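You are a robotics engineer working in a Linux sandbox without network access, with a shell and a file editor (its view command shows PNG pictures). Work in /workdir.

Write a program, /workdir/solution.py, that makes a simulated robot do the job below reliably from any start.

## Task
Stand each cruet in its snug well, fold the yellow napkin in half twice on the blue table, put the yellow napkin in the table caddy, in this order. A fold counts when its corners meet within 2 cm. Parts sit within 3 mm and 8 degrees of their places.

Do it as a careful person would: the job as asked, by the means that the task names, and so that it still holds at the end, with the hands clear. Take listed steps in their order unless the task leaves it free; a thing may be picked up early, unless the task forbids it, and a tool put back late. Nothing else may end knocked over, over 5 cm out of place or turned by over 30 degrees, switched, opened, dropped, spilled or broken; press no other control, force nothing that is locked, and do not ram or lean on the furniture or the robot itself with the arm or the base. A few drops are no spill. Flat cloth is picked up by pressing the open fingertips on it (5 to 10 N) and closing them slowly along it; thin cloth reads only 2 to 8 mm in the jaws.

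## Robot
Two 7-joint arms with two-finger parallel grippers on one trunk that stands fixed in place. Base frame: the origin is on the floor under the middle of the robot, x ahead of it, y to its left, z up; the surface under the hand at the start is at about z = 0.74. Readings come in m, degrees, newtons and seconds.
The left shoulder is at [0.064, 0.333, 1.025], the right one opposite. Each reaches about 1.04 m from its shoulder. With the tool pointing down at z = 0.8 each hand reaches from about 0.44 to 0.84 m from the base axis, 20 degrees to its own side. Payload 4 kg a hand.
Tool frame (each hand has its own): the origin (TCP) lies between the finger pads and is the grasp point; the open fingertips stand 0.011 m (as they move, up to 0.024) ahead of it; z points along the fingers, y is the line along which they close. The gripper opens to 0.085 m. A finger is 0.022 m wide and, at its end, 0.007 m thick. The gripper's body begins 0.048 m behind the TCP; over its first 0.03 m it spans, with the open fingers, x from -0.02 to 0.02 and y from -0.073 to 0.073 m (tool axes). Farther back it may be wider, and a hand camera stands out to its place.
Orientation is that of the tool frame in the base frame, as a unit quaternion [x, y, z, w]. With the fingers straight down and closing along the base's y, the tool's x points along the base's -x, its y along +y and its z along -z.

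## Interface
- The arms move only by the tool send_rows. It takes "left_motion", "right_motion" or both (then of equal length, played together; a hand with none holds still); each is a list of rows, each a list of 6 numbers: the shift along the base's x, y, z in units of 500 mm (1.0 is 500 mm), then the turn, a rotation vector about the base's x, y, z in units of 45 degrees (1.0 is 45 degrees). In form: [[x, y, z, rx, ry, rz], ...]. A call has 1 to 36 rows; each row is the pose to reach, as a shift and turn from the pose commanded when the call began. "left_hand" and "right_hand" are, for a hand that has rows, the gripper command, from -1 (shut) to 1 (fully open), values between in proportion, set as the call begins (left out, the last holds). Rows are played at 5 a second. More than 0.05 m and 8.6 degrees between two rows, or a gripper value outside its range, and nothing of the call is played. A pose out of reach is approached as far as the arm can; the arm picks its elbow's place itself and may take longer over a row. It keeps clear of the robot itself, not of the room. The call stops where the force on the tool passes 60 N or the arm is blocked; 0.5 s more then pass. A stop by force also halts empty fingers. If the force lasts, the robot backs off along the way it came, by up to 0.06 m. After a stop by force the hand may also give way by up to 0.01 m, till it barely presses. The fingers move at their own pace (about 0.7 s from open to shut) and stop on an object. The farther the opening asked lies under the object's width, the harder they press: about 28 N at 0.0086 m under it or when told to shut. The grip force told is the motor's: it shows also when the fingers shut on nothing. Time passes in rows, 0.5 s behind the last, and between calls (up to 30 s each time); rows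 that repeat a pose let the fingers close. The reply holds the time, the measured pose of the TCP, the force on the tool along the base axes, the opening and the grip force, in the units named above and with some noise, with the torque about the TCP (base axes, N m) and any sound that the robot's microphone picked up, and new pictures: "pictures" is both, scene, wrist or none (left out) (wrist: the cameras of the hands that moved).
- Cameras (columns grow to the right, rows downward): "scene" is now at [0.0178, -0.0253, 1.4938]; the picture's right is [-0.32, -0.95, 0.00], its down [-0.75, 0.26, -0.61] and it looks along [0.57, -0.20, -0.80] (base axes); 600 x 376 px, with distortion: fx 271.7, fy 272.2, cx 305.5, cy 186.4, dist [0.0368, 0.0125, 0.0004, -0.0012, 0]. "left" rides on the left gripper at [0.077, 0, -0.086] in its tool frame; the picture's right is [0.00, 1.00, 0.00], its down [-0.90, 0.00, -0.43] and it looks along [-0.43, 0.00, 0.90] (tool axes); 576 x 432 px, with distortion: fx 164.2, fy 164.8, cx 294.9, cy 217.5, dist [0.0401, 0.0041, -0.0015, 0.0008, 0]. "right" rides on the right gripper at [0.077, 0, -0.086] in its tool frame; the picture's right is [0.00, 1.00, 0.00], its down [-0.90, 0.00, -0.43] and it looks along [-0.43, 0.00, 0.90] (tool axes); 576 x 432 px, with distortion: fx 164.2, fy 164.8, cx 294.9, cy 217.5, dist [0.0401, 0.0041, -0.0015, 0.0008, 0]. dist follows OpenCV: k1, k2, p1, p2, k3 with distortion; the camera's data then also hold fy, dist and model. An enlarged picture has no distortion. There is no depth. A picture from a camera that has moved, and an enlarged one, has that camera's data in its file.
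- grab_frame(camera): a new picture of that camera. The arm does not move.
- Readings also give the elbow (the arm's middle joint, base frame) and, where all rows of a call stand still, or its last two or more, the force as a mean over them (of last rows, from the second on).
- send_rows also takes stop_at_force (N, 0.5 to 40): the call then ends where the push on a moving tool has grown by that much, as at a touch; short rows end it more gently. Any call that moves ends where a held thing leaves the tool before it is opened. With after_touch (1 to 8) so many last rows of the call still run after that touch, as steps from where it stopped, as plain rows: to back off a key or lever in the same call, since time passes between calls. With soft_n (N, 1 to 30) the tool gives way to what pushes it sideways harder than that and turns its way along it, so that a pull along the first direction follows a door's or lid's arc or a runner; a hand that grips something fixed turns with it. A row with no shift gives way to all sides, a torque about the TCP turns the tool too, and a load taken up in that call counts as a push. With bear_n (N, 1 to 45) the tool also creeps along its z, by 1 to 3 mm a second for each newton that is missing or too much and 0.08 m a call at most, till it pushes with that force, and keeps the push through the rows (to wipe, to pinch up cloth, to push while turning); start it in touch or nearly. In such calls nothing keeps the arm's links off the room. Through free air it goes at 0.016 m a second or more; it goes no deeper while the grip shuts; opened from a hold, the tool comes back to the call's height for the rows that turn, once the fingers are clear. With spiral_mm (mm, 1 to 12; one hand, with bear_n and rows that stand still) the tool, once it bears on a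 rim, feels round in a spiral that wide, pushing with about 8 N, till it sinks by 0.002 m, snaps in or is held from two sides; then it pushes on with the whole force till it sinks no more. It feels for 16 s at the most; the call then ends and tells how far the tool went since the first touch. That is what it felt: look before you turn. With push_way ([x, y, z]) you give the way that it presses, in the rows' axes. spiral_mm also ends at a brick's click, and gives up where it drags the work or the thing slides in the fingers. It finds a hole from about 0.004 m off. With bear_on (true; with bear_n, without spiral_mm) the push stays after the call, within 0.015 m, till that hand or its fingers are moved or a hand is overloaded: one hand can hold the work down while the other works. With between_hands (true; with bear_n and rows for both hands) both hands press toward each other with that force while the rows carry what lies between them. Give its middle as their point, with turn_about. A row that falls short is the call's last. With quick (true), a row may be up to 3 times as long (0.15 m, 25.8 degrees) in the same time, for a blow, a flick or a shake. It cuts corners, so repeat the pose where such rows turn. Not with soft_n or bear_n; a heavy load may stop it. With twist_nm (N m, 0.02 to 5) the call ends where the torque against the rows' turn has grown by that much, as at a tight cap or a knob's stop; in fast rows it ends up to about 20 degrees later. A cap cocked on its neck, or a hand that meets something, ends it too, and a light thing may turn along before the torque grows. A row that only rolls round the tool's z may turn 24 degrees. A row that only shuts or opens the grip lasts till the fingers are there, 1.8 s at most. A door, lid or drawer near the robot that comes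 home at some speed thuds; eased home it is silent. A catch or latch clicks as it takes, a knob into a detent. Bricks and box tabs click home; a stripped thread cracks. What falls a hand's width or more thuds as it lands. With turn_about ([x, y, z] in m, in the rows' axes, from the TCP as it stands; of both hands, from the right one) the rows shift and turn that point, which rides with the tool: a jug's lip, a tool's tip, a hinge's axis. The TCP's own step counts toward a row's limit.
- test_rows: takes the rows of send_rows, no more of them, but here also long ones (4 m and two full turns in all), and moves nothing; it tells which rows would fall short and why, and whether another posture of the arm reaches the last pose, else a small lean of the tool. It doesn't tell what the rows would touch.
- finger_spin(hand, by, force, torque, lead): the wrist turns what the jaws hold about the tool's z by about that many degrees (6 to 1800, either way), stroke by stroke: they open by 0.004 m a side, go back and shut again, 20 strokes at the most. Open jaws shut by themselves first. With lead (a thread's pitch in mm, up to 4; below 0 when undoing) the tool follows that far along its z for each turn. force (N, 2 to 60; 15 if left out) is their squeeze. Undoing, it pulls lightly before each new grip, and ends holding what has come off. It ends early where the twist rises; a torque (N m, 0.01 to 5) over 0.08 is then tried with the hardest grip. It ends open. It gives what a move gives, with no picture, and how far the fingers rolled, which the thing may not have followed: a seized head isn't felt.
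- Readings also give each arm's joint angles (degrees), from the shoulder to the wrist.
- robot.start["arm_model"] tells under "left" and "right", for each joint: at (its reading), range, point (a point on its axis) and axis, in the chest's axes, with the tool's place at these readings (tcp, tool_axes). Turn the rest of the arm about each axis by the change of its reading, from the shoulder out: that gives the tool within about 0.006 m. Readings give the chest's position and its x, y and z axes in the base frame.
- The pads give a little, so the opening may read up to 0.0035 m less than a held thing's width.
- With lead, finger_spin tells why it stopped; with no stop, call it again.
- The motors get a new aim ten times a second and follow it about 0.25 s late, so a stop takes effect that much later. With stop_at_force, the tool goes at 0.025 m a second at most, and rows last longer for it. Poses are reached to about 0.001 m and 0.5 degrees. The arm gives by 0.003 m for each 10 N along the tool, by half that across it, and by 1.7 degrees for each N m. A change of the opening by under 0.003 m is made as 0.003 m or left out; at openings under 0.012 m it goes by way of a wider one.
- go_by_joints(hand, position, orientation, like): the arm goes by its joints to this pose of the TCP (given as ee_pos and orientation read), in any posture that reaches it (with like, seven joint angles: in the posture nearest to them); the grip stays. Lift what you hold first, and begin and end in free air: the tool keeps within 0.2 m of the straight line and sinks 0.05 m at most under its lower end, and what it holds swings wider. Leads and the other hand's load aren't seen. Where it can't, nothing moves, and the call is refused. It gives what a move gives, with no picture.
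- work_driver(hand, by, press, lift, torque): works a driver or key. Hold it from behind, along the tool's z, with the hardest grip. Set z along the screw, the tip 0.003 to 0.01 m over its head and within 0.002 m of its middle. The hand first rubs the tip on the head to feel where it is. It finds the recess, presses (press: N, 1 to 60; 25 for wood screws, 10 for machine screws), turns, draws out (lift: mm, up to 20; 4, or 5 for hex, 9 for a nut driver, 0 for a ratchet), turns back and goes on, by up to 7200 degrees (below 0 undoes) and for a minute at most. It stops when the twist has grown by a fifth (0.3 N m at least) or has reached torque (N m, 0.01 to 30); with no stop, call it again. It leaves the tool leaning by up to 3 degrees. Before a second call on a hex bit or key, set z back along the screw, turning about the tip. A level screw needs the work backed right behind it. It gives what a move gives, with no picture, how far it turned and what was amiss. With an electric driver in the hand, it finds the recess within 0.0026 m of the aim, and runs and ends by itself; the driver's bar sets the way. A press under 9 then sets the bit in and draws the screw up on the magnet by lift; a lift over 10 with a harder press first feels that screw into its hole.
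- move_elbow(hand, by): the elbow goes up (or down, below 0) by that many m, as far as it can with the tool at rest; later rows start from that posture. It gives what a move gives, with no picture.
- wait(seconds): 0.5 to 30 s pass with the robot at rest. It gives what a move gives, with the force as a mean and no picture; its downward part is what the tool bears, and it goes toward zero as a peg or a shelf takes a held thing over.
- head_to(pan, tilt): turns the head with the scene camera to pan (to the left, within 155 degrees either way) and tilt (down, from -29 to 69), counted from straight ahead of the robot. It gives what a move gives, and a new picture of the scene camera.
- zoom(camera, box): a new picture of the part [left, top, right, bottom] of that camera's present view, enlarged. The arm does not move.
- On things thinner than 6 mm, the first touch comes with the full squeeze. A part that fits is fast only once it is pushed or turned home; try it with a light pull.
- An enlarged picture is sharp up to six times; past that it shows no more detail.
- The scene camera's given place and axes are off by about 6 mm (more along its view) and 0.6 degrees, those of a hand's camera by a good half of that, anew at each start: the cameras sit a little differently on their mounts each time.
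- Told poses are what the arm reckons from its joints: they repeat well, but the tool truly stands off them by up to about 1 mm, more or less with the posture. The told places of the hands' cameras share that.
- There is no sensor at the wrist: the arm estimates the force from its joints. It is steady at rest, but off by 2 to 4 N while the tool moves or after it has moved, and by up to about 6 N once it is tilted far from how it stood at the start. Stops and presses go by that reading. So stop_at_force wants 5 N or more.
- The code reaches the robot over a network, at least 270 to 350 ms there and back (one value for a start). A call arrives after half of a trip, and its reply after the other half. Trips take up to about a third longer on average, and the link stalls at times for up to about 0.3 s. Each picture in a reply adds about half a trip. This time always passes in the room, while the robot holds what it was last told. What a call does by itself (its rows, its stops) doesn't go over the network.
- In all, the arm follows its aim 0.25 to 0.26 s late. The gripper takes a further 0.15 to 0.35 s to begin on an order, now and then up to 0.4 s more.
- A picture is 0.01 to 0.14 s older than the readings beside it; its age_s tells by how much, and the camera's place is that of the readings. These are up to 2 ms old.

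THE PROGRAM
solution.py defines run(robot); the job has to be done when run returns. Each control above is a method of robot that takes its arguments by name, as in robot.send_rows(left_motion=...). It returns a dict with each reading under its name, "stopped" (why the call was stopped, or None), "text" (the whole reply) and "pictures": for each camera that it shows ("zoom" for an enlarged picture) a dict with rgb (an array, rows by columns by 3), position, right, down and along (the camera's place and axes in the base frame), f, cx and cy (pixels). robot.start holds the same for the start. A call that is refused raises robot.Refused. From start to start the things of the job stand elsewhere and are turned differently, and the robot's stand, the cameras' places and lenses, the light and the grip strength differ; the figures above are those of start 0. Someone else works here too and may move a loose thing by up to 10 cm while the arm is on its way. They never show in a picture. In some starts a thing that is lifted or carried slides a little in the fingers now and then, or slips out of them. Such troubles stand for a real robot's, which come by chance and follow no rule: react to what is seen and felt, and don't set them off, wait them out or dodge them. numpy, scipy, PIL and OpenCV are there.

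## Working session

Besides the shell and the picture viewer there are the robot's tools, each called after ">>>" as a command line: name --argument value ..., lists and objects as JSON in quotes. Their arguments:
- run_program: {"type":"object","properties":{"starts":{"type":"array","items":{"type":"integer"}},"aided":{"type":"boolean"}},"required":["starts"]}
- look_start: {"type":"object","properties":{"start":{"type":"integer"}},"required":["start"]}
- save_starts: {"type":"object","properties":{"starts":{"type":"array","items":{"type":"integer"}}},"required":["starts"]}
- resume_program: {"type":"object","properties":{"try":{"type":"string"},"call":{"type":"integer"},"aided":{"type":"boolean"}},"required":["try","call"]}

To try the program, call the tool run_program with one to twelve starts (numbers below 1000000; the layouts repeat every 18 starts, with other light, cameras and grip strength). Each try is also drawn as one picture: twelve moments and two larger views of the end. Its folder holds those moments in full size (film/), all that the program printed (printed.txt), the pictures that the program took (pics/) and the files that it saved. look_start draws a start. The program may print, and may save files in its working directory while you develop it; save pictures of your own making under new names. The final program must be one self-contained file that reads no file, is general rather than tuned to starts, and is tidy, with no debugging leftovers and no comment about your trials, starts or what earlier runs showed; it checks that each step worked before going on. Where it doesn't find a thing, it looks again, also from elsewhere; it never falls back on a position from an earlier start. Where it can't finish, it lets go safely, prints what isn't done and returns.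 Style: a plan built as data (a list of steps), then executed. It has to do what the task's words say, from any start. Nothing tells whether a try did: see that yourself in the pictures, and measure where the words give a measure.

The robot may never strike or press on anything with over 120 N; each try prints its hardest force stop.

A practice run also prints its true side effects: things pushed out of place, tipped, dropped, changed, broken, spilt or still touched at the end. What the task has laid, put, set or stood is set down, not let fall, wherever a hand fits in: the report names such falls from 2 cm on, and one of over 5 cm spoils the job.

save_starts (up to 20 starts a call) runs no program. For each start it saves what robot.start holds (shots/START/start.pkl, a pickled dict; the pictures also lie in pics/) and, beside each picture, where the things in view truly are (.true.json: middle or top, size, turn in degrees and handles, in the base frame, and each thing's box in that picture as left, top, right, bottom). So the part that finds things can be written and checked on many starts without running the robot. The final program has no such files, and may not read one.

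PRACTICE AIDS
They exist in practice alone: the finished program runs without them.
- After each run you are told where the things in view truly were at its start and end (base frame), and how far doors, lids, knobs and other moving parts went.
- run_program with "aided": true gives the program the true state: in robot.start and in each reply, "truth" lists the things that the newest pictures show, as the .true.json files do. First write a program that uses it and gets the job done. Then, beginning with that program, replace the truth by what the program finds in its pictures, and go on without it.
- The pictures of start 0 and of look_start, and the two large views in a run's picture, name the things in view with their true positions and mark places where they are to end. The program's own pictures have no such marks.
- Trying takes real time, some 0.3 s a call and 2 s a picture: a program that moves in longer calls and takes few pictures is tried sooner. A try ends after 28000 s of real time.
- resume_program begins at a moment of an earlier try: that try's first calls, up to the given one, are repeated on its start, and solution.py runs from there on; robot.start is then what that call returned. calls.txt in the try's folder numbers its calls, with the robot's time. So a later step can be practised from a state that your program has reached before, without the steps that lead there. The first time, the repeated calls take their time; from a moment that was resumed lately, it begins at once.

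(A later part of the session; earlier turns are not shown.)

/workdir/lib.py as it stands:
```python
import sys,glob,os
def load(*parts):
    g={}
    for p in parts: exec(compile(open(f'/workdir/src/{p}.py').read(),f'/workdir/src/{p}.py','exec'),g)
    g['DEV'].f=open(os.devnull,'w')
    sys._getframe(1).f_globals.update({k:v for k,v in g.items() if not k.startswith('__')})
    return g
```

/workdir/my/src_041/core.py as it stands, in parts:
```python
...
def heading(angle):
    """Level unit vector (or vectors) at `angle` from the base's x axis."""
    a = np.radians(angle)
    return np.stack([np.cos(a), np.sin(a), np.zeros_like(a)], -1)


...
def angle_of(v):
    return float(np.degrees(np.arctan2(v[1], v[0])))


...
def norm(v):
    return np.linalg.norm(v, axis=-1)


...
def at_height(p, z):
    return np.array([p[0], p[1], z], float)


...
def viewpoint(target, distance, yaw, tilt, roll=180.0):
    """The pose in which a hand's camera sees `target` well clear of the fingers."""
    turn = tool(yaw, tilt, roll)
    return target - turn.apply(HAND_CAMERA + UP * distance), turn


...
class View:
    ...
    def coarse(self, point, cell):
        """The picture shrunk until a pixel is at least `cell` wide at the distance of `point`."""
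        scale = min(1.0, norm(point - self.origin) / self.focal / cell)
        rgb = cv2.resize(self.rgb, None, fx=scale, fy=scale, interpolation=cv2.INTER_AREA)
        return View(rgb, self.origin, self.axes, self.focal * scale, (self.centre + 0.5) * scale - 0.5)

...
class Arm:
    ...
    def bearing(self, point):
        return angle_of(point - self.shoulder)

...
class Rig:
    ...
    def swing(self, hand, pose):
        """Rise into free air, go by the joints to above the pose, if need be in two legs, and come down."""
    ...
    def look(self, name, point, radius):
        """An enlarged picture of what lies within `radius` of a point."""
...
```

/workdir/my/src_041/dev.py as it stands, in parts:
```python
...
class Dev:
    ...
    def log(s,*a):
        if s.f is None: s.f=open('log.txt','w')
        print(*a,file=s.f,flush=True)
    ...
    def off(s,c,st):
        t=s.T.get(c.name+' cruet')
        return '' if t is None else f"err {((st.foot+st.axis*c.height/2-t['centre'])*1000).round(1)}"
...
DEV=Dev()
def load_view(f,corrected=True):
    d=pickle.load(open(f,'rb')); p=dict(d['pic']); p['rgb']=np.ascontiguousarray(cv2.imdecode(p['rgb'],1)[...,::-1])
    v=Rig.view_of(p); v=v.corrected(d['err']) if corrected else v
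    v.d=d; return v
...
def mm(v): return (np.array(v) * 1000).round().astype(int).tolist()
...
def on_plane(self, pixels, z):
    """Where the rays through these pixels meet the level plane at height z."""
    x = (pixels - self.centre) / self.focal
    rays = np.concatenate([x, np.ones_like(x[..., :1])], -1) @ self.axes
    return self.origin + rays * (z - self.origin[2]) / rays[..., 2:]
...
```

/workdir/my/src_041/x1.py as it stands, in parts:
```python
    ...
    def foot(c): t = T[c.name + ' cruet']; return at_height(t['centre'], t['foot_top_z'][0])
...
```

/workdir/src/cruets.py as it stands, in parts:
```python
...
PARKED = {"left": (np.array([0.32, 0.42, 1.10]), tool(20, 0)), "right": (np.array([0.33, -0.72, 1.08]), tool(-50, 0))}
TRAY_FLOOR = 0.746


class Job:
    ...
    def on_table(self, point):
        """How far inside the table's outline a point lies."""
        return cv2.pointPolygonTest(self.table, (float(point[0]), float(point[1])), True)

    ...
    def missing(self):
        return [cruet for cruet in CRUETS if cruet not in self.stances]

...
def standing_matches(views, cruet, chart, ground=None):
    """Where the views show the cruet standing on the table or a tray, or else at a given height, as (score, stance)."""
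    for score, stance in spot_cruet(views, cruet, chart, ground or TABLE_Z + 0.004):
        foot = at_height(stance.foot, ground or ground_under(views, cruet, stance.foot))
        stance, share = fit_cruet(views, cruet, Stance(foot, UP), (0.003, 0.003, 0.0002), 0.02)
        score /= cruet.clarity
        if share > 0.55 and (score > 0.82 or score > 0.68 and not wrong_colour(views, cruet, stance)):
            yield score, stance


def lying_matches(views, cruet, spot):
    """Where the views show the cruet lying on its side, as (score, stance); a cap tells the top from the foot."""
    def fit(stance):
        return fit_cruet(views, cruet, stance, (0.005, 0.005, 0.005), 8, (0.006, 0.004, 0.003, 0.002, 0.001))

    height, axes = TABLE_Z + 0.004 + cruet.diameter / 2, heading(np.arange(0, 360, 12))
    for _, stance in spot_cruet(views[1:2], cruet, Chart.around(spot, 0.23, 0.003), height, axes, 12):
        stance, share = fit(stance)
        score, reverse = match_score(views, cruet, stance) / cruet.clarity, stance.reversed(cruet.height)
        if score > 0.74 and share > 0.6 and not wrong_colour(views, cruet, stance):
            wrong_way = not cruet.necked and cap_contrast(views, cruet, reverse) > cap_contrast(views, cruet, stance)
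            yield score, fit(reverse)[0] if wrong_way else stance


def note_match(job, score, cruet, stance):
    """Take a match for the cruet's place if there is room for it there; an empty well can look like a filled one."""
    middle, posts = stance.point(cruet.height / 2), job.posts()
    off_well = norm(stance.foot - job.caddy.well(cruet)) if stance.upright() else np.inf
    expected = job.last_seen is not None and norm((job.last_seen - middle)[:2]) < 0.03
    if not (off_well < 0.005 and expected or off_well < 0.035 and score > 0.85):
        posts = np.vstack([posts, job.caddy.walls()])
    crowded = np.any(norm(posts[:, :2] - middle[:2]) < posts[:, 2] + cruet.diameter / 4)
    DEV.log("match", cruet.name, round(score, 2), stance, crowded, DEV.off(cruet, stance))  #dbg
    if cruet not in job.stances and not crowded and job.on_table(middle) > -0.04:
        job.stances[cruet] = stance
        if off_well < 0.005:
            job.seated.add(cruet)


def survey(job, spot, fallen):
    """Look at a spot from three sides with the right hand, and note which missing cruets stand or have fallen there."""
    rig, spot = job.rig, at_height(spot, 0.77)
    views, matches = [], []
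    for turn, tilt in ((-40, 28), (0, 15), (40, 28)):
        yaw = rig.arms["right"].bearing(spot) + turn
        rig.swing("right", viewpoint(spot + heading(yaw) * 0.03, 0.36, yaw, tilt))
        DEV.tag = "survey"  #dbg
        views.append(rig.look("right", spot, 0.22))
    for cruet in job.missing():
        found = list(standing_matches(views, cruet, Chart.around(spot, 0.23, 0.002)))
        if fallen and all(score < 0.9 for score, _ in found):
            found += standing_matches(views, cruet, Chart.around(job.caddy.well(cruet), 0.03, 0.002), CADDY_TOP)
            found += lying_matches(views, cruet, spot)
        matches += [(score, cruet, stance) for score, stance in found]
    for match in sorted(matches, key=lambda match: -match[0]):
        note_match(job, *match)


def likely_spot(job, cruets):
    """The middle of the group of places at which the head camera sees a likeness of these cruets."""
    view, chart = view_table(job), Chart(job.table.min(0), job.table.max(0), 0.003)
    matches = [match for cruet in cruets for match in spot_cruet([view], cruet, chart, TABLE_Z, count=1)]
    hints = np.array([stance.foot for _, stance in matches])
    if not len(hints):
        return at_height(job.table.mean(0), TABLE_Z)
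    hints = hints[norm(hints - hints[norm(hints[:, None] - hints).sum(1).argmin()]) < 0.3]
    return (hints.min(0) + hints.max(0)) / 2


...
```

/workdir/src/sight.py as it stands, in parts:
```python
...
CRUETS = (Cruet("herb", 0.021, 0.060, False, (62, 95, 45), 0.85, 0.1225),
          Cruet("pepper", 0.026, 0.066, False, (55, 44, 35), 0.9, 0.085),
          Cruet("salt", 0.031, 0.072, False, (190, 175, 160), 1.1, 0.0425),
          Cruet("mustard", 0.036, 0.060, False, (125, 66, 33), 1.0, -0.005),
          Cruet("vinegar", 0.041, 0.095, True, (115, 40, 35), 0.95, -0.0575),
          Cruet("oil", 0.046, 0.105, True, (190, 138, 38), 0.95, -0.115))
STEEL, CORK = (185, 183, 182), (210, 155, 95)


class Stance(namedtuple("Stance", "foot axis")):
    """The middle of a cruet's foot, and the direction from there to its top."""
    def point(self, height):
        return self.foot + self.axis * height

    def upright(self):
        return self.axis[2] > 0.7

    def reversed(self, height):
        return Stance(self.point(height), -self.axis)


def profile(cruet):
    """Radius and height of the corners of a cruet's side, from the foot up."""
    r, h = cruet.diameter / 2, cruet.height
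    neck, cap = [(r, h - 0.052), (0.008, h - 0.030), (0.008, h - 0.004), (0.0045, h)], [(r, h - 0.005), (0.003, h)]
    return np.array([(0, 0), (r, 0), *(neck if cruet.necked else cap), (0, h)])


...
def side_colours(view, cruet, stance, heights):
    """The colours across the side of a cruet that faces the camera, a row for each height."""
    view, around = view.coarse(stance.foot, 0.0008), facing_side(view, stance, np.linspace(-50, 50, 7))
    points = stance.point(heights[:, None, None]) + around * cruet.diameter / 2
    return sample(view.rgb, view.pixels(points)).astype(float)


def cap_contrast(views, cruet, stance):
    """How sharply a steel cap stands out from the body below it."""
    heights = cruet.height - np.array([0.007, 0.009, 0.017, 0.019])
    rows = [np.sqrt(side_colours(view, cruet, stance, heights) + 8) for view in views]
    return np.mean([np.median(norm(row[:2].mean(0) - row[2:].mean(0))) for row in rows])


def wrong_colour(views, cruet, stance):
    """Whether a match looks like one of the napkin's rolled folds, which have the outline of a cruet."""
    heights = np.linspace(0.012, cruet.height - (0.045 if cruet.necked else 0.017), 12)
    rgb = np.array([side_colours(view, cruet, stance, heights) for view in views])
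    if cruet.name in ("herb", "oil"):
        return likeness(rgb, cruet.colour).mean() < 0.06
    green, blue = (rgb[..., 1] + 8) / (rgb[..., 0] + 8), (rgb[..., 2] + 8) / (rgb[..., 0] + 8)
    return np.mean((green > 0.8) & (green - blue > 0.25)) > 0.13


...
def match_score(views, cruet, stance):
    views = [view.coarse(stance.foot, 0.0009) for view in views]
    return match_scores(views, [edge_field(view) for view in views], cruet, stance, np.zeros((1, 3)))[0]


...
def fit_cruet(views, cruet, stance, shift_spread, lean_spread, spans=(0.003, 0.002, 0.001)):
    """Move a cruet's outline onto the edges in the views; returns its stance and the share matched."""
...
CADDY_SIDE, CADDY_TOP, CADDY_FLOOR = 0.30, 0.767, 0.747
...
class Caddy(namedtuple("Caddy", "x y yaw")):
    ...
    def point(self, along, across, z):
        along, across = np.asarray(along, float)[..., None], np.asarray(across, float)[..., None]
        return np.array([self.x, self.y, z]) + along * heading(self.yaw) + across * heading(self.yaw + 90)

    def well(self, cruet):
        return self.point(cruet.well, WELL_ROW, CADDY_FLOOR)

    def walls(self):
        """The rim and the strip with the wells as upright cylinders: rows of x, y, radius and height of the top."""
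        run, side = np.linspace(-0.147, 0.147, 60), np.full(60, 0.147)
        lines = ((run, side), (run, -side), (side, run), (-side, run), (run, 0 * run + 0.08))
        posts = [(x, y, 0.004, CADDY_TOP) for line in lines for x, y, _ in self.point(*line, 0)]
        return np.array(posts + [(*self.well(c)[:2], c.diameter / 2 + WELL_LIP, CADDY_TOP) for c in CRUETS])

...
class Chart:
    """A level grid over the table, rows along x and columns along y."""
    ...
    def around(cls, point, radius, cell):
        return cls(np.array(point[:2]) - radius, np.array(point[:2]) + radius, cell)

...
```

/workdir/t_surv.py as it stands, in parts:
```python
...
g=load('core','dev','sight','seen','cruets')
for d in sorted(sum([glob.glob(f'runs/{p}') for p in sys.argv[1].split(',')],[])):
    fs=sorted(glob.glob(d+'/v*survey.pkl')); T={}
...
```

View /workdir/my/a.png

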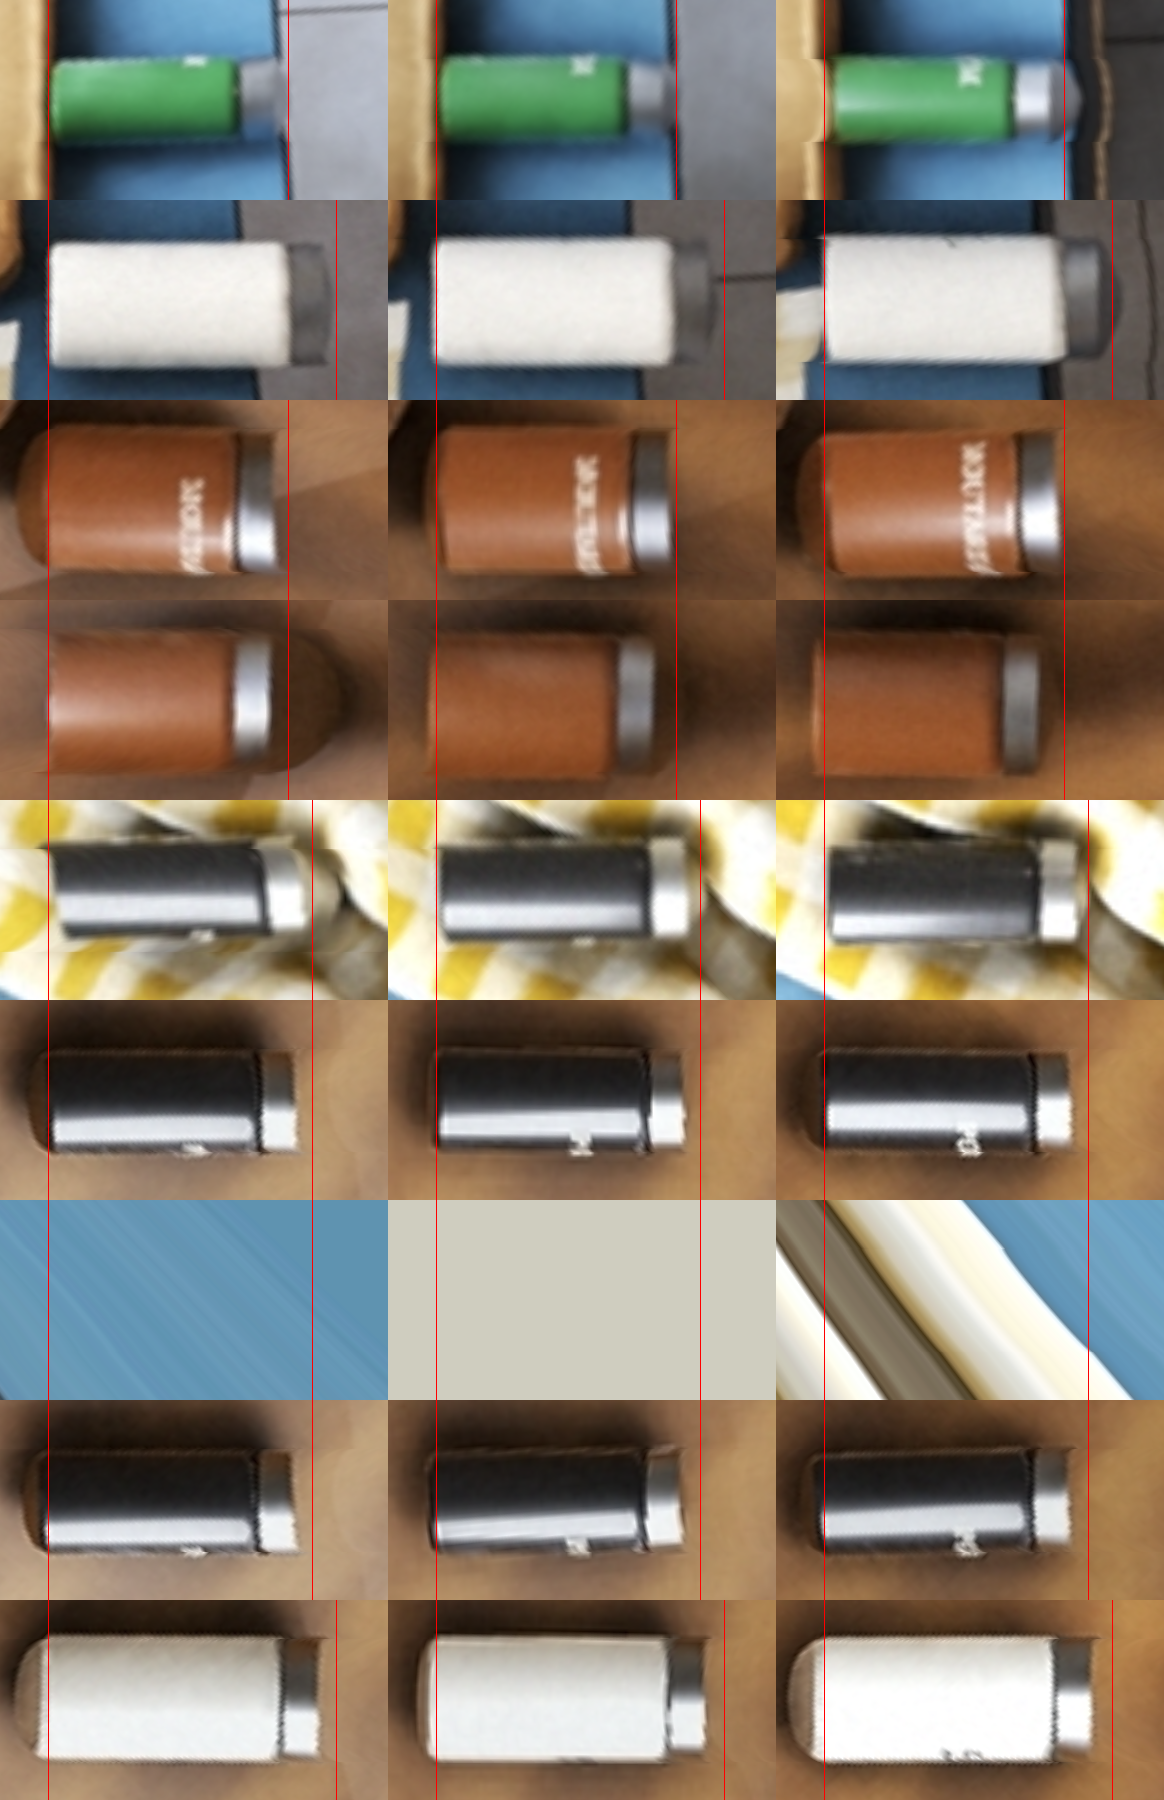

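```bash
cd /workdir && cat > t_lie2.py <<'EOF'
from lib import *
import pickle
g=load('core','dev','sight','seen','cruets')
by={c.name:c for c in CRUETS}
def groove(views,cruet,stance):
    heights = cruet.height - np.linspace(0.010, 0.018, 9)
    return np.mean([np.median(norm(np.ptp(np.sqrt(side_colours(view, cruet, stance, heights) + 8), axis=0))) for view in views])
for d,k,n,fs,ss,mid in pickle.load(open('my/lie.pkl','rb')):
    if (d,k)==('043_start420',2): continue
    c=by[n]; views=[load_view(f) for f in fs]; out=[]
    for i,s in enumerate(ss):
        s=Stance(*s)
        for sh in (-0.003,0,0.003):
            t=Stance(s.point(sh),s.axis); a,b=groove(views,c,t),groove(views,c,t.reversed(c.height-0.005))
            out.append((a,b) if i==0 else (b,a))
    print(d,k,n,np.round(out,1).tolist())
EOF
python t_lie2.py
```

```text
033_start0 1 herb [[5.4, 1.1], [7.7, 0.6], [7.7, 0.6], [7.9, 0.6], [7.9, 0.6], [6.4, 0.8]]
033_start2 2 salt [[4.7, 0.3], [9.3, 0.2], [7.9, 0.2], [8.1, 0.2], [9.2, 0.2], [4.3, 0.4]]
033_start2 3 mustard [[4.8, 0.4], [5.3, 0.4], [5.1, 0.5], [5.4, 0.5], [5.6, 0.5], [5.5, 0.5]]
033_start2 4 mustard [[5.3, 0.6], [6.5, 0.5], [6.6, 0.5], [6.5, 0.5], [6.1, 0.5], [3.9, 0.6]]
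033_start5 1 pepper [[9.2, 0.6], [11.1, 0.5], [11.0, 0.6], [11.0, 0.6], [10.9, 0.6], [4.6, 0.6]]
043_start420 1 pepper [[6.8, 0.6], [9.4, 0.5], [9.7, 0.5], [9.9, 0.5], [9.8, 0.5], [6.8, 0.6]]
043_start420 3 pepper [[6.3, 0.6], [8.9, 0.6], [9.0, 0.5], [9.3, 0.6], [8.8, 0.6], [5.6, 0.6]]
043_start420 4 salt [[8.7, 0.2], [8.7, 0.2], [7.4, 0.2], [7.2, 0.2], [8.4, 0.2], [8.3, 0.3]]
```

```bash
cd /workdir && python - <<'EOF'
s=open('src/sight.py').read()
old=s[s.index('def cap_contrast('):s.index('def wrong_colour(')]
new='''def cap_contrast(views, cruet, stance):
    """How much the colour changes along a cruet around the groove under its steel cap."""
    heights = cruet.height - np.linspace(0.010, 0.018, 9)
    rows = [np.sqrt(side_colours(view, cruet, stance, heights) + 8) for view in views]
    return np.mean([np.median(norm(np.ptp(row, axis=0))) for row in rows])


'''
s=s.replace(old,new)
s=s.replace('''STEEL, CORK = (185, 183, 182), (210, 155, 95)
''','''STEEL, CORK = (185, 183, 182), (210, 155, 95)
CAP_CONE = 0.005
''')
s=s.replace('''    def reversed(self, height):
        return Stance(self.point(height), -self.axis)
''','''    def reversed(self, length):
        return Stance(self.point(length), -self.axis)
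''')
s=s.replace('''    neck, cap = [(r, h - 0.052), (0.008, h - 0.030), (0.008, h - 0.004), (0.0045, h)], [(r, h - 0.005), (0.003, h)]
''','''    neck, cap = [(r, h - 0.052), (0.008, h - 0.030), (0.008, h - 0.004), (0.0045, h)], [(r, h - CAP_CONE), (0.003, h)]
''')
open('src/sight.py','w').write(s)
s=open('src/cruets.py').read()
s=s.replace("stance.reversed(cruet.height)","stance.reversed(cruet.height - CAP_CONE)")
open('src/cruets.py','w').write(s)
EOF
grep -n "CAP_CONE" src/sight.py src/cruets.py | awk '{print length($0), $0}'
cat > t_lie3.py <<'EOF'
from lib import *
import pickle
g=load('core','dev','sight','seen','cruets')
by={c.name:c for c in CRUETS}
for d,k,n,fs,ss,mid in pickle.load(open('my/lie.pkl','rb')):
    if (d,k)==('043_start420',2): continue
    c=by[n]; views=[load_view(f) for f in fs]
    spot=views[1].on_plane(np.array(views[1].rgb.shape[1::-1])/2,0.77)
    print(d,k,n,round(angle_of(ss[0][1])),[(round(s,2),round(angle_of(st.axis)),mm(st.point(c.height/2)-mid)) for s,st in lying_matches(views,c,spot)],flush=True)
EOF
python t_lie3.py
```

```text
32 src/sight.py:48:CAP_CONE = 0.005
134 src/sight.py:67:    neck, cap = [(r, h - 0.052), (0.008, h - 0.030), (0.008, h - 0.004), (0.0045, h)], [(r, h - CAP_CONE), (0.003, h)]
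134 src/cruets.py:166:        score, reverse = match_score(views, cruet, stance) / cruet.clarity, stance.reversed(cruet.height - CAP_CONE)
033_start0 1 herb 178 [(np.float64(0.92), 178, [-1, 0, 0]), (np.float64(0.8), 178, [-1, 0, -1]), (np.float64(0.78), 177, [-1, 0, -1])]
033_start2 2 salt 176 [(np.float64(1.03), 176, [0, 0, -2]), (np.float64(0.98), -2, [14, -1, -1]), (np.float64(1.03), 176, [0, 0, -2]), (np.float64(0.98), -2, [14, -1, -1]), (np.float64(0.98), -2, [14, -1, -1])]
033_start2 3 mustard 26 [(np.float64(0.92), 26, [3, 1, -2]), (np.float64(0.8), -156, [-16, -8, -2]), (np.float64(0.79), 26, [3, 1, -2]), (np.float64(0.92), 26, [3, 1, -2]), (np.float64(0.8), -156, [-16, -8, -2])]
033_start2 4 mustard 161 [(np.float64(0.88), 165, [5, 1, -5]), (np.float64(0.85), 161, [6, -1, -6]), (np.float64(0.8), 161, [2, 1, -2]), (np.float64(0.81), 161, [2, 1, -2]), (np.float64(0.82), 170, [6, 4, -9])]
033_start5 1 pepper 116 [(np.float64(0.84), 117, [-7, 0, 3]), (np.float64(0.84), 106, [-10, 0, 13]), (np.float64(0.76), 117, [-4, 0, -2]), (np.float64(0.83), 106, [-10, -2, 6])]
043_start420 1 pepper 38 [(np.float64(0.83), -146, [-9, -5, -3]), (np.float64(0.89), -112, [113, -121, 0]), (np.float64(0.9), -44, [41, -121, 1]), (np.float64(0.77), 50, [95, -129, 2]), (np.float64(0.93), 55, [64, -116, 2]), (np.float64(0.9), 48, [24, -119, 0]), (np.float64(0.82), -33, [45, -122, 0])]
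043_start420 3 pepper 36 [(np.float64(0.88), -36, [-1, -124, -2]), (np.float64(0.87), 57, [64, -116, 2]), (np.float64(0.88), 48, [24, -119, -2]), (np.float64(0.94), -109, [114, -121, -1]), (np.float64(0.91), -127, [90, -133, 7]), (np.float64(0.88), -139, [-15, 0, -2]), (np.float64(0.83), -137, [-14, 0, -3]), (np.float64(0.89), 53, [64, -115, 2]), (np.float64(0.85), -43, [-1, -122, 1])]
043_start420 4 salt 37 [(np.float64(1.1), -144, [-12, -8, 0]), (np.float64(0.95), 37, [0, 0, 0]), (np.float64(1.1), -144, [-12, -8, 0]), (np.float64(1.1), -144, [-12, -8, 0]), (np.float64(0.95), 37, [0, 0, 0]), (np.float64(0.95), 37, [0, 0, 0])]
```

```bash
cd /workdir && cat > t_lie2.py <<'EOF'
from lib import *
import pickle
g=load('core','dev','sight','seen','cruets')
by={c.name:c for c in CRUETS}
def step(views,cruet,stance,a,b):
    heights = cruet.height - np.linspace(a, b, 9)
    return np.array([np.median(norm(np.ptp(np.sqrt(side_colours(view, cruet, stance, heights) + 8), axis=0))) for view in views])
def grey(views,cruet,stance):
    heights = cruet.height - np.linspace(0.008, 0.011, 3); out=[]
    for view in views:
        rgb=side_colours(view, cruet, stance, heights)+8
        out.append(np.mean(np.exp(-(norm(rgb/rgb.sum(-1,keepdims=True)-1/3)/0.05)**2)))
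    return np.array(out)
for d,k,n,fs,ss,mid in pickle.load(open('my/lie.pkl','rb')):
    if (d,k)==('043_start420',2): continue
    c=by[n]; views=[load_view(f) for f in fs]; out=[]
    s=Stance(*ss[0]); w=fit_cruet(views,c,s.reversed(c.height-0.014),(0.005,0.005,0.005),8,(0.006,0.004,0.003,0.002,0.001))[0]
    print(d,k,n)
    for t in (s,w.reversed(c.height-0.014),s.reversed(c.height-0.014),w):
        print('   inner',step(views,c,t,0.010,0.018).round(1),'outer',step(views,c,t,0.002,0.009).round(1),'grey',grey(views,c,t).round(2))
EOF
python t_lie2.py
```

```text
033_start0 1 herb
   inner [7.  6.8 9.2] outer [2.2 3.6 5.3] grey [0.54 0.55 0.65]
   inner [6.7 6.3 9.2] outer [3.2 4.1 6. ] grey [0.53 0.54 0.64]
   inner [9.8 9.3 6.9] outer [1.7 1.4 0.8] grey [0.04 0.03 0.01]
   inner [6.3 5.4 5. ] outer [4.1 2.7 1. ] grey [0.01 0.02 0.01]
033_start2 2 salt
   inner [9.5 9.5 9. ] outer [1.3 1.7 3.8] grey [0.88 0.86 0.91]
   inner [9.5 9.5 8.6] outer [1.3 1.8 3.5] grey [0.9  0.87 0.92]
   inner [14.9 13.9  9.6] outer [8.6 7.1 1.2] grey [0.09 0.03 0.49]
   inner [15.2 13.8 10.1] outer [8.5 8.2 1.5] grey [0.09 0.09 0.5 ]
033_start2 3 mustard
   inner [4.5 5.6 5.7] outer [6.8 4.8 4.1] grey [0.57 0.68 0.64]
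   inner [5.2 5.3 5.3] outer [6.6 5.2 4.4] grey [0.58 0.67 0.64]
   inner [2.8 5.  5.2] outer [4.  2.7 4. ] grey [0. 0. 0.]
   inner [2.9 5.  5.8] outer [3.9 2.2 3.9] grey [0. 0. 0.]
033_start2 4 mustard
   inner [7.6 5.9 5.9] outer [9.5 8.6 5.6] grey [0.71 0.63 0.56]
   inner [7.4 6.1 5.9] outer [9.2 8.3 5.5] grey [0.69 0.57 0.44]
   inner [2.7 3.  3.4] outer [0.6 0.9 0.9] grey [0. 0. 0.]
   inner [2.8 2.5 1.7] outer [0.5 1.1 1. ] grey [0. 0. 0.]
033_start5 1 pepper
   inner [ 9.9 11.8 11.6] outer [5.  6.7 7.8] grey [0.88 0.85 0.82]
   inner [ 9.4 10.  11.8] outer [5.  5.6 6.4] grey [0.72 0.72 0.74]
   inner [ 9.9  6.4 10. ] outer [2.5 4.9 1.7] grey [0.2  0.49 0.7 ]
   inner [ 6.8  5.8 10.6] outer [1.  4.3 2.9] grey [0.44 0.32 0.66]
043_start420 1 pepper
   inner [ 7.7 10.7  9.9] outer [6.6 6.  5.7] grey [0.65 0.76 0.73]
   inner [10.4  8.8 10.8] outer [6.8 4.8 6.1] grey [0.7  0.71 0.7 ]
   inner [2.8 4.8 4.8] outer [5.  4.  3.2] grey [0.01 0.   0.  ]
   inner [2.6 3.5 4. ] outer [4.4 3.9 3.2] grey [0. 0. 0.]
043_start420 3 pepper
   inner [ 6.7 10.  10. ] outer [6.2 6.5 4.4] grey [0.64 0.77 0.74]
   inner [8.4 8.6 9.3] outer [6.2 5.2 5.3] grey [0.67 0.75 0.73]
   inner [3.2 3.6 4.1] outer [5.7 3.6 3. ] grey [0.01 0.   0.  ]
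   inner [3.2 4.5 4.1] outer [4.8 3.6 3.5] grey [0.01 0.   0.  ]
043_start420 4 salt
   inner [8.  9.  9.1] outer [6.8 5.9 5.6] grey [0.67 0.73 0.79]
   inner [ 8.7  7.7 10.7] outer [6.6 5.6 5.6] grey [0.68 0.75 0.76]
   inner [ 7.9 10.   9.1] outer [4.8 3.6 7.6] grey [0.03 0.01 0.07]
   inner [ 7.7 10.   9.4] outer [5.1 3.3 7.8] grey [0.06 0.02 0.15]
```

```bash
cd /workdir && python - <<'EOF'
s=open('src/sight.py').read()
old=s[s.index('def cap_contrast('):s.index('def wrong_colour(')]
new='''def cap_likeness(views, cruet, stance):
    """How much the top of a match looks like a steel cap: a grey band between two changes of colour."""
    depths, scores = np.linspace((0.010, 0.008, 0.002), (0.018, 0.011, 0.009), 9).T, []
    for view in views:
        groove, band, rim = (side_colours(view, cruet, stance, cruet.height - part) + 8 for part in depths)
        grey = np.exp(-(norm(band / band.sum(-1, keepdims=True) - 1 / 3) / 0.05) ** 2).mean()
        changes = [np.median(norm(np.ptp(np.sqrt(rgb), axis=0))) for rgb in (groove, rim)]
        scores.append(grey * changes[0] * np.sqrt(changes[1]))
    return np.mean(scores)


'''
s=s.replace(old,new)
s=s.replace('''CAP_CONE = 0.005
''','''CAP_HEIGHT, CAP_CONE = 0.014, 0.005
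''')
s=s.replace('''    neck, cap = [(r, h - 0.052), (0.008, h - 0.030), (0.008, h - 0.004), (0.0045, h)], [(r, h - CAP_CONE), (0.003, h)]
''','''    neck = [(r, h - 0.052), (0.008, h - 0.030), (0.008, h - 0.004), (0.0045, h)]
    cap = [(r, h - CAP_CONE), (0.003, h)]
''')
open('src/sight.py','w').write(s)
s=open('src/cruets.py').read()
old=s[s.index('        score, reverse = match_score('):s.index('def note_match(')]
new='''        score = match_score(views, cruet, stance) / cruet.clarity
        if score > 0.74 and share > 0.6 and not wrong_colour(views, cruet, stance):
            if not cruet.necked:
                ways = [stance] + [stance.reversed(cruet.height - top) for top in (CAP_CONE, CAP_HEIGHT)]
                stance = fit(max(ways, key=lambda way: cap_likeness(views, cruet, way)))[0]
            yield score, stance


'''
s=s.replace(old,new)
open('src/cruets.py','w').write(s)
EOF
python t_lie3.py | sed 's/np.float64//g'
```

```text
033_start0 1 herb 178 [((0.92), 177, [-1, 0, -1]), ((0.8), 179, [-4, 0, -3]), ((0.78), 178, [-4, 0, -4])]
033_start2 2 salt 176 [((1.03), 176, [0, 0, -2]), ((0.98), -3, [18, -1, -2]), ((1.03), 176, [0, 0, -2]), ((0.98), -3, [18, -1, -2]), ((0.98), -3, [19, -1, -2])]
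033_start2 3 mustard 26 [((0.92), 26, [3, 1, -2]), ((0.8), 24, [-14, -7, 0]), ((0.79), 26, [3, 1, -2]), ((0.92), 26, [3, 1, -2]), ((0.8), 24, [-14, -7, 0])]
033_start2 4 mustard 161 [((0.88), -18, [6, -1, -1]), ((0.85), -18, [6, -1, -1]), ((0.8), 161, [2, 1, -2]), ((0.81), 161, [2, 1, -2]), ((0.82), -10, [14, -1, -6])]
033_start5 1 pepper 116 [((0.84), 117, [-7, 0, 3]), ((0.84), 106, [-10, 0, 13]), ((0.76), 115, [-4, 0, -2]), ((0.83), 105, [-11, -2, 7])]
043_start420 1 pepper 38 [((0.83), 37, [-5, -3, -7]), ((0.89), -112, [113, -121, 0]), ((0.9), -42, [43, -121, 1]), ((0.77), 45, [95, -130, 4]), ((0.93), -121, [61, -119, 3]), ((0.9), -130, [20, -122, 1]), ((0.82), -35, [45, -122, 1])]
043_start420 3 pepper 36 [((0.88), -35, [-1, -124, -2]), ((0.87), -116, [63, -119, 1]), ((0.88), -131, [20, -122, 2]), ((0.94), -111, [114, -121, -2]), ((0.91), -127, [90, -133, 7]), ((0.88), 43, [-6, 8, 2]), ((0.83), 43, [-11, 3, -1]), ((0.89), 44, [63, -111, 8]), ((0.85), -43, [0, -123, 1])]
043_start420 4 salt 37 [((1.1), 36, [-8, -5, 0]), ((0.95), 37, [0, 0, 0]), ((1.1), 36, [-8, -5, 0]), ((1.1), 36, [-8, -5, 0]), ((0.95), 37, [0, 0, 0]), ((0.95), 37, [0, 0, 0])]
```

```bash
cd /workdir && cat > t_lie4.py <<'EOF'
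from lib import *
import pickle
g=load('core','dev','sight','seen','cruets')
by={c.name:c for c in CRUETS}
F=lambda views,c,s:fit_cruet(views,c,s,(0.005,0.005,0.005),8,(0.006,0.004,0.003,0.002,0.001))[0]
for d,k,n,fs,ss,mid in pickle.load(open('my/lie.pkl','rb')):
    if (d,k)==('043_start420',2): continue
    c=by[n]; views=[load_view(f) for f in fs]
    s=Stance(*ss[0]); print(d,k,n)
    for top in (0.005,0.014):
        w=F(views,c,s.reversed(c.height-top))
        ways=[w]+[w.reversed(c.height-t) for t in (0.005,0.014)]
        print('  ',top,[(mm([(x.point(c.height/2)-s.point(c.height/2))@s.axis])[0],round(cap_likeness(views,c,x),1)) for x in ways],[mm([(F(views,c,x).point(c.height/2)-s.point(c.height/2))@s.axis])[0] for x in ways])
EOF
python t_lie4.py | sed 's/np.float64//g'; sed -n 158,175p src/cruets.py
```

```text
033_start0 1 herb
   0.005 [(-5, (0.0)), (0, (9.2)), (9, (3.9))] [-5, 0, 3]
   0.014 [(-12, (0.1)), (-7, (0.0)), (2, (9.1))] [-6, -7, 0]
033_start2 2 salt
   0.005 [(-5, (0.8)), (0, (12.0)), (9, (1.7))] [-5, 0, 1]
   0.014 [(-14, (3.7)), (-9, (0.7)), (0, (12.0))] [-14, -9, 0]
033_start2 3 mustard
   0.005 [(-5, (0.0)), (0, (8.2)), (9, (0.0))] [-5, 0, 0]
   0.014 [(-15, (0.0)), (-10, (0.9)), (-1, (7.7))] [-15, -9, 0]
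033_start2 4 mustard
   0.005 [(-5, (0.0)), (0, (3.5)), (9, (3.5))] [-5, 0, 2]
   0.014 [(-11, (0.0)), (-6, (0.0)), (3, (10.8))] [-6, -6, 0]
033_start5 1 pepper
   0.005 [(-4, (1.8)), (1, (17.7)), (10, (1.3))] [-3, 1, 5]
   0.014 [(-14, (6.3)), (-9, (2.2)), (0, (18.1))] [-14, -10, 1]
043_start420 1 pepper
   0.005 [(-5, (0.7)), (0, (17.7)), (9, (0.0))] [-5, 0, 1]
   0.014 [(-11, (0.0)), (-7, (1.6)), (2, (17.3))] [-12, -7, 0]
043_start420 3 pepper
   0.005 [(-5, (0.8)), (0, (15.8)), (9, (0.0))] [-4, 0, 1]
   0.014 [(-10, (0.0)), (-5, (1.5)), (4, (15.0))] [-10, -7, 0]
043_start420 4 salt
   0.005 [(-5, (0.6)), (0, (15.1)), (9, (0.0))] [-5, 0, 1]
   0.014 [(-14, (1.1)), (-9, (0.5)), (0, (15.9))] [-14, -10, 0]
def lying_matches(views, cruet, spot):
    """Where the views show the cruet lying on its side, as (score, stance); a cap tells the top from the foot."""
    def fit(stance):
        return fit_cruet(views, cruet, stance, (0.005, 0.005, 0.005), 8, (0.006, 0.004, 0.003, 0.002, 0.001))

    height, axes = TABLE_Z + 0.004 + cruet.diameter / 2, heading(np.arange(0, 360, 12))
    for _, stance in spot_cruet(views[1:2], cruet, Chart.around(spot, 0.23, 0.003), height, axes, 12):
        stance, share = fit(stance)
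        score = match_score(views, cruet, stance) / cruet.clarity
        if score > 0.74 and share > 0.6 and not wrong_colour(views, cruet, stance):
            if not cruet.necked:
                ways = [stance] + [stance.reversed(cruet.height - top) for top in (CAP_CONE, CAP_HEIGHT)]
                stance = fit(max(ways, key=lambda way: cap_likeness(views, cruet, way)))[0]
            yield score, stance


def note_match(job, score, cruet, stance):
    """Take a match for the cruet's place if there is room for it there; an empty well can look like a filled one."""
```

```bash
cd /workdir && python - <<'EOF'
s=open('src/sight.py').read()
old=s[s.index('def cap_likeness('):s.index('def wrong_colour(')]
new='''def cap_likeness(views, cruet, stance):
    """How much a match looks like an even body under a steel cap, a grey band between two changes of colour."""
    depths, scores = np.linspace((0.008, 0.002, 0.010, 0.018), (0.011, 0.009, 0.018, cruet.height - 0.004), 12).T, []
    for view in views:
        band, *parts = (side_colours(view, cruet, stance, cruet.height - part) + 8 for part in depths)
        rim, groove, body = (norm(np.ptp(np.sqrt(rgb), axis=0)) for rgb in parts)
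        grey = np.exp(-(norm(band / band.sum(-1, keepdims=True) - 1 / 3) / 0.05) ** 2).mean()
        scores.append(grey * np.median(groove) * np.sqrt(np.median(rim)) / (1 + np.percentile(body, 25)))
    return np.mean(scores)


def by_its_cap(views, cruet, stance):
    """A match for a lying cruet, slid along and if need be reversed until its cap is where the views show one."""
    views = [view.coarse(stance.foot, 0.0008) for view in views]
    ways = [Stance(way.point(shift), way.axis)
            for way in (stance, stance.reversed(cruet.height)) for shift in np.arange(-0.016, 0.017, 0.002)]
    return max(ways, key=lambda way: cap_likeness(views, cruet, way))


'''
s=s.replace(old,new)
s=s.replace('''CAP_HEIGHT, CAP_CONE = 0.014, 0.005
''','')
s=s.replace('''    neck = [(r, h - 0.052), (0.008, h - 0.030), (0.008, h - 0.004), (0.0045, h)]
    cap = [(r, h - CAP_CONE), (0.003, h)]
''','''    neck, cap = [(r, h - 0.052), (0.008, h - 0.030), (0.008, h - 0.004), (0.0045, h)], [(r, h - 0.005), (0.003, h)]
''')
s=s.replace('''    def reversed(self, length):
        return Stance(self.point(length), -self.axis)
''','''    def reversed(self, height):
        return Stance(self.point(height), -self.axis)
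''')
open('src/sight.py','w').write(s)
s=open('src/cruets.py').read()
old=s[s.index('            if not cruet.necked:\n                ways'):s.index('def note_match(')]
new='''            yield score, stance if cruet.necked else fit(by_its_cap(views, cruet, stance))[0]


'''
s=s.replace(old,new)
open('src/cruets.py','w').write(s)
EOF
sed -i 's/mm(st.point(c.height\/2)-mid))/mm(st.point(c.height\/2)-mid),round(cap_likeness(views,c,st),1))/' t_lie3.py; time python t_lie3.py | sed 's/np.float64//g'
```

```text
033_start0 1 herb 178 [((0.92), 177, [-1, 0, -1], (3.7)), ((0.8), 178, [-2, 0, 0], (3.5)), ((0.78), 177, [-1, 0, -1], (3.7))]
033_start2 2 salt 176 [((1.03), 176, [0, 0, -2], (9.7)), ((0.98), 176, [0, 0, -2], (9.5)), ((1.03), 176, [0, 0, -2], (9.8)), ((0.98), 176, [0, 0, -2], (9.5)), ((0.98), 176, [0, 0, -2], (9.5))]
033_start2 3 mustard 26 [((0.92), 26, [3, 1, -2], (1.4)), ((0.8), 26, [3, 1, -2], (1.4)), ((0.79), 26, [3, 1, -2], (1.4)), ((0.92), 26, [3, 1, -2], (1.4)), ((0.8), 26, [3, 1, -2], (1.4))]
033_start2 4 mustard 161 [((0.88), 161, [1, 1, -1], (5.8)), ((0.85), 161, [2, 1, -2], (5.8)), ((0.8), 161, [2, 1, -2], (5.7)), ((0.81), 161, [2, 1, -2], (5.8)), ((0.82), 162, [0, 1, 0], (5.5))]
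033_start5 1 pepper 116 [((0.84), 117, [-7, 0, 3], (7.7)), ((0.84), 106, [-10, 0, 13], (1.5)), ((0.76), 115, [-4, 0, -2], (11.1)), ((0.83), 105, [-10, -2, 7], (2.1))]
043_start420 1 pepper 38 [((0.83), 38, [1, 2, -6], (8.9)), ((0.89), 74, [111, -131, -3], (2.0)), ((0.9), -42, [44, -122, 4], (1.5)), ((0.77), 45, [94, -129, 6], (2.8)), ((0.93), -118, [60, -121, 2], (0.7)), ((0.9), -134, [16, -125, 4], (0.9)), ((0.82), -35, [45, -122, 1], (1.4))]
043_start420 3 pepper 36 [((0.88), -37, [-1, -124, 4], (1.6)), ((0.87), -120, [61, -120, 3], (0.3)), ((0.88), -134, [16, -126, 1], (0.7)), ((0.94), 79, [113, -130, -7], (2.0)), ((0.91), 48, [92, -130, 9], (1.6)), ((0.88), 43, [-6, 8, 2], (1.3)), ((0.83), 42, [-7, 7, 0], (1.3)), ((0.89), -133, [54, -122, 9], (1.7)), ((0.85), -44, [0, -123, 1], (1.3))]
043_start420 4 salt 37 [((1.1), 37, [0, 0, 0], (13.5)), ((0.95), 37, [0, 0, 0], (13.3)), ((1.1), 37, [0, 0, 0], (13.4)), ((1.1), 37, [0, 0, 0], (13.2)), ((0.95), 37, [0, 0, 0], (13.3)), ((0.95), 37, [0, 0, 0], (13.3))]
real	1m6.717s
user	1m5.681s
sys	0m1.220s
```

```bash
cd /workdir && (python t_surv.py '043_start420' '[1,3]' & python t_surv.py '043_start420,033_start5' '[4]' ; python t_surv.py '033_start5' '[1]'; wait) 2>&1 | head -20; python mk.py core dev sight seen cruets cloth main x13 x14; awk 'length>120' src/sight.py src/cruets.py | grep -v '#dbg'
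```

```text
043_start420 1 [605, 61] [('herb', 'up', 2)] 57
043_start420 4 [627, 76] [('salt', 'LIE', 1), ('herb', 'up', 1), ('pepper', 'up', 8)] 63
033_start5 1 [631, -532] [('mustard', 'up', 3), ('oil', 'up', 3), ('pepper', 'LIE', 17), ('salt', 'up', 444)] 42
043_start420 3 [587, 112] [('herb', 'up', 2), ('pepper', 'LIE', 10)] 73
```

```bash
cd /workdir && grep -n "match pepper" runs/043_start420/log.txt | cut -c1-230 | head -30; sed -e 's/^from lib import \*/from lib import */' -e 's/^for d in sorted/DEV.f=sys.stdout\nfor d in sorted/' t_surv.py > t_surv2.py; python t_surv2.py '043_start420' '[1]' | grep -i "pepper" | cut -c1-230 | head -20
```

```text
37:match pepper 0.88 Stance(foot=array([ 0.5751, -0.5975,  0.7463]), axis=array([ 0.0001, -0.    ,  1.    ])) False err [-0.9 -0.5  0.3]
38:match pepper 0.7 Stance(foot=array([ 0.6377, -0.5864,  0.746 ]), axis=array([ 0.0001, -0.    ,  1.    ])) True err [61.7 10.6  0. ]
112:match pepper 0.97 Stance(foot=array([ 0.5634, -0.0773,  0.746 ]), axis=array([0.0001, 0.    , 1.    ])) True err [ -26.6 -135.3   19. ]
113:match pepper 0.78 Stance(foot=array([ 0.5997, -0.0732,  0.7459]), axis=array([ 0.    , -0.0001,  1.    ])) True err [   9.7 -131.2   18.9]
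122:match pepper 0.78 Stance(foot=array([ 0.6423, -0.5897,  0.746 ]), axis=array([0.0001, 0.    , 1.    ])) True err [  52.3 -647.7   19. ]
129:match pepper 0.96 Stance(foot=array([ 0.6877, -0.0911,  0.7557]), axis=array([0.4566, 0.8889, 0.0357])) True err [ 112.7 -119.8   -3.1]
130:match pepper 0.94 Stance(foot=array([ 0.6943, -0.0928,  0.7528]), axis=array([0.3556, 0.9314, 0.0778])) True err [ 116.  -120.    -4.7]
131:match pepper 0.91 Stance(foot=array([ 0.6618, -0.0991,  0.7689]), axis=array([ 0.589 ,  0.8079, -0.0186])) True err [  91.3 -130.5    8.3]
132:match pepper 0.9 Stance(foot=array([ 0.5668, -0.0423,  0.7655]), axis=array([ 0.7105, -0.6887, -0.1443])) True err [   0.2 -123.     0.7]
133:match pepper 0.9 Stance(foot=array([ 0.6691, -0.0344,  0.7606]), axis=array([-0.5633, -0.8253,  0.0405])) True err [  60.5 -119.6    2. ]
134:match pepper 0.9 Stance(foot=array([ 0.6288, -0.0851,  0.7699]), axis=array([ 0.6201,  0.7729, -0.1347])) True err [  59.3 -117.6    5.5]
135:match pepper 0.9 Stance(foot=array([ 0.6277, -0.0359,  0.7589]), axis=array([-0.5743, -0.8166,  0.0577])) True err [  18.7 -120.9    0.8]
136:match pepper 0.86 Stance(foot=array([ 0.562 , -0.0474,  0.7534]), axis=array([ 0.8111, -0.5699,  0.1319])) True err [  -1.2 -124.2   -2.2]
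137:match pepper 0.86 Stance(foot=array([0.5996, 0.0797, 0.7665]), axis=array([-0.6986, -0.6442, -0.3113])) False err [-13.4   0.5  -3.8]
138:match pepper 0.86 Stance(foot=array([ 0.7644, -0.0291,  0.7635]), axis=array([-0.1529, -0.9693, -0.1925])) True err [ 169.4 -119.1   -2.9]
139:match pepper 0.84 Stance(foot=array([ 0.5906, -0.0866,  0.7626]), axis=array([ 0.6699,  0.7128, -0.2076])) True err [  22.7 -121.1   -4.3]
140:match pepper 0.84 Stance(foot=array([0.5513, 0.0397, 0.7617]), axis=array([0.7686, 0.6374, 0.0546])) True err [-13.4   2.8   3.5]
141:match pepper 0.84 Stance(foot=array([ 0.5644, -0.0758,  0.746 ]), axis=array([-0.,  0.,  1.])) True err [ -25.6 -133.8   19. ]
142:match pepper 0.72 Stance(foot=array([ 0.597 , -0.0687,  0.7461]), axis=array([0.    , 0.0001, 1.    ])) True err [   7.  -126.7   19.1]
match pepper 1.0 Stance(foot=array([ 0.5633, -0.0774,  0.7461]), axis=array([0.    , 0.0001, 1.    ])) True 
match pepper 0.77 Stance(foot=array([ 0.5998, -0.0732,  0.746 ]), axis=array([ 0.    , -0.0001,  1.    ])) True 
```

```bash
cd /workdir && python - <<'EOF'
s=open('src/cruets.py').read()
s=s.replace('''            yield score, stance if cruet.necked else fit(by_its_cap(views, cruet, stance))[0]
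''','''            if not cruet.necked:
                stance = fit(by_its_cap(views, cruet, stance))[0]
                score += min(0.01 * cap_likeness(views, cruet, stance), 0.1)
            yield score, stance
''')
old=s[s.index('def note_match('):s.index('def likely_spot(')]
new='''def note_matches(job, matches):
    """Take matches for the cruets' places, best first, where there is room; an empty well can look like a full one."""
    for score, cruet, stance in sorted(matches, key=lambda match: -match[0]):
        middle, posts = stance.point(cruet.height / 2), job.posts()
        off_well = norm(stance.foot - job.caddy.well(cruet)) if stance.upright() else np.inf
        expected = job.last_seen is not None and norm((job.last_seen - middle)[:2]) < 0.03
        if not (off_well < 0.005 and expected or off_well < 0.035 and score > 0.85):
            posts = np.vstack([posts, job.caddy.walls()])
        crowded = np.any(norm(posts[:, :2] - middle[:2]) < posts[:, 2] + cruet.diameter / 4)
        DEV.log("match", cruet.name, round(score, 2), stance, crowded, DEV.off(cruet, stance))  #dbg
        if cruet not in job.stances and not crowded and job.on_table(middle) > -0.04:
            job.stances[cruet] = stance
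            if off_well < 0.005:
                job.seated.add(cruet)


def survey(job, spot, fallen):
    """Look at a spot from three sides with the right hand, and note which missing cruets stand or have fallen there."""
    rig, spot, views = job.rig, at_height(spot, 0.77), []
    for turn, tilt in ((-40, 28), (0, 15), (40, 28)):
        yaw = rig.arms["right"].bearing(spot) + turn
        rig.swing("right", viewpoint(spot + heading(yaw) * 0.03, 0.36, yaw, tilt))
        DEV.tag = "survey"  #dbg
        views.append(rig.look("right", spot, 0.22))
    chart = Chart.around(spot, 0.23, 0.002)
    matches = [match for cruet in job.missing() for match in standing_matches(views, cruet, chart)]
    note_matches(job, [match for match in matches if match[0] > 0.9])
    for cruet in job.missing() if fallen else []:
        matches += standing_matches(views, cruet, Chart.around(job.caddy.well(cruet), 0.03, 0.002), CADDY_TOP)
        matches += lying_matches(views, cruet, spot)
    note_matches(job, matches)


'''
s=s.replace(old,new)
s=s.replace('''    """Where the views show the cruet standing on the table or a tray, or else at a given height, as (score, stance)."""''','''    """Where the views show the cruet standing on the table or a tray, or else at a given height."""''')
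s=s.replace('''    """Where the views show the cruet lying on its side, as (score, stance); a cap tells the top from the foot."""''','''    """Where the views show the cruet lying on its side."""''')
s=s.replace("            yield score, stance\n","            yield Match(score, cruet, stance)\n")
s=s.replace("key=lambda match: -match[0]):\n        middle","key=lambda match: -match.score):\n        middle")
s=s.replace("if match[0] > 0.9","if match.score > 0.9")
s=s.replace('''TRAY_FLOOR = 0.746
''','''TRAY_FLOOR = 0.746
Match = namedtuple("Match", "score cruet stance")
''')
open('src/cruets.py','w').write(s)
EOF
sed -i 's/for s,st in lying/for s,_,st in lying/' t_lie3.py
(python t_surv.py '043_start420' '[1,3,0]' & python t_surv.py '043_start42[1-5]' '[0]' ; python t_surv.py '033_start5' '[1]'; wait) 2>&1 | head -20; python mk.py core dev sight seen cruets cloth main x13 x14; awk 'length>120' src/sight.py src/cruets.py | grep -v '#dbg'
```

```text
043_start421 0 [642, -636] [('mustard', 'up', 3), ('vinegar', 'up', 3), ('pepper', 'up', 1), ('salt', 'up', 2), ('oil', 'up', 3), ('herb', 'up', 3)] 12
043_start422 0 [634, -618] [('salt', 'up', 1), ('mustard', 'up', 1), ('oil', 'up', 2), ('pepper', 'up', 0), ('vinegar', 'up', 1), ('herb', 'up', 1)] 10
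043_start423 0 [667, -604] [('salt', 'up', 1), ('vinegar', 'up', 3), ('herb', 'up', 2), ('mustard', 'up', 1), ('oil', 'up', 1), ('pepper', 'up', 0)] 8
043_start424 0 [660, -637] [('mustard', 'up', 0), ('herb', 'up', 2), ('oil', 'up', 1), ('salt', 'up', 1), ('pepper', 'up', 2), ('vinegar', 'up', 1)] 8
043_start425 0 [602, -735] [('pepper', 'up', 1), ('oil', 'up', 2), ('salt', 'up', 2), ('herb', 'up', 2), ('mustard', 'up', 1), ('vinegar', 'up', 2)] 9
043_start420 1 [605, 61] [('herb', 'up', 2), ('pepper', 'LIE', 6)] 62
033_start5 1 [631, -532] [('mustard', 'up', 3), ('oil', 'up', 3), ('pepper', 'LIE', 8), ('salt', 'up', 444)] 35
043_start420 3 [587, 112] [('herb', 'up', 2), ('pepper', 'LIE', 10)] 66
043_start420 0 [652, -638] [('mustard', 'up', 1), ('oil', 'up', 1), ('salt', 'up', 1), ('vinegar', 'up', 1), ('herb', 'up', 1), ('pepper', 'up', 1)] 11
```

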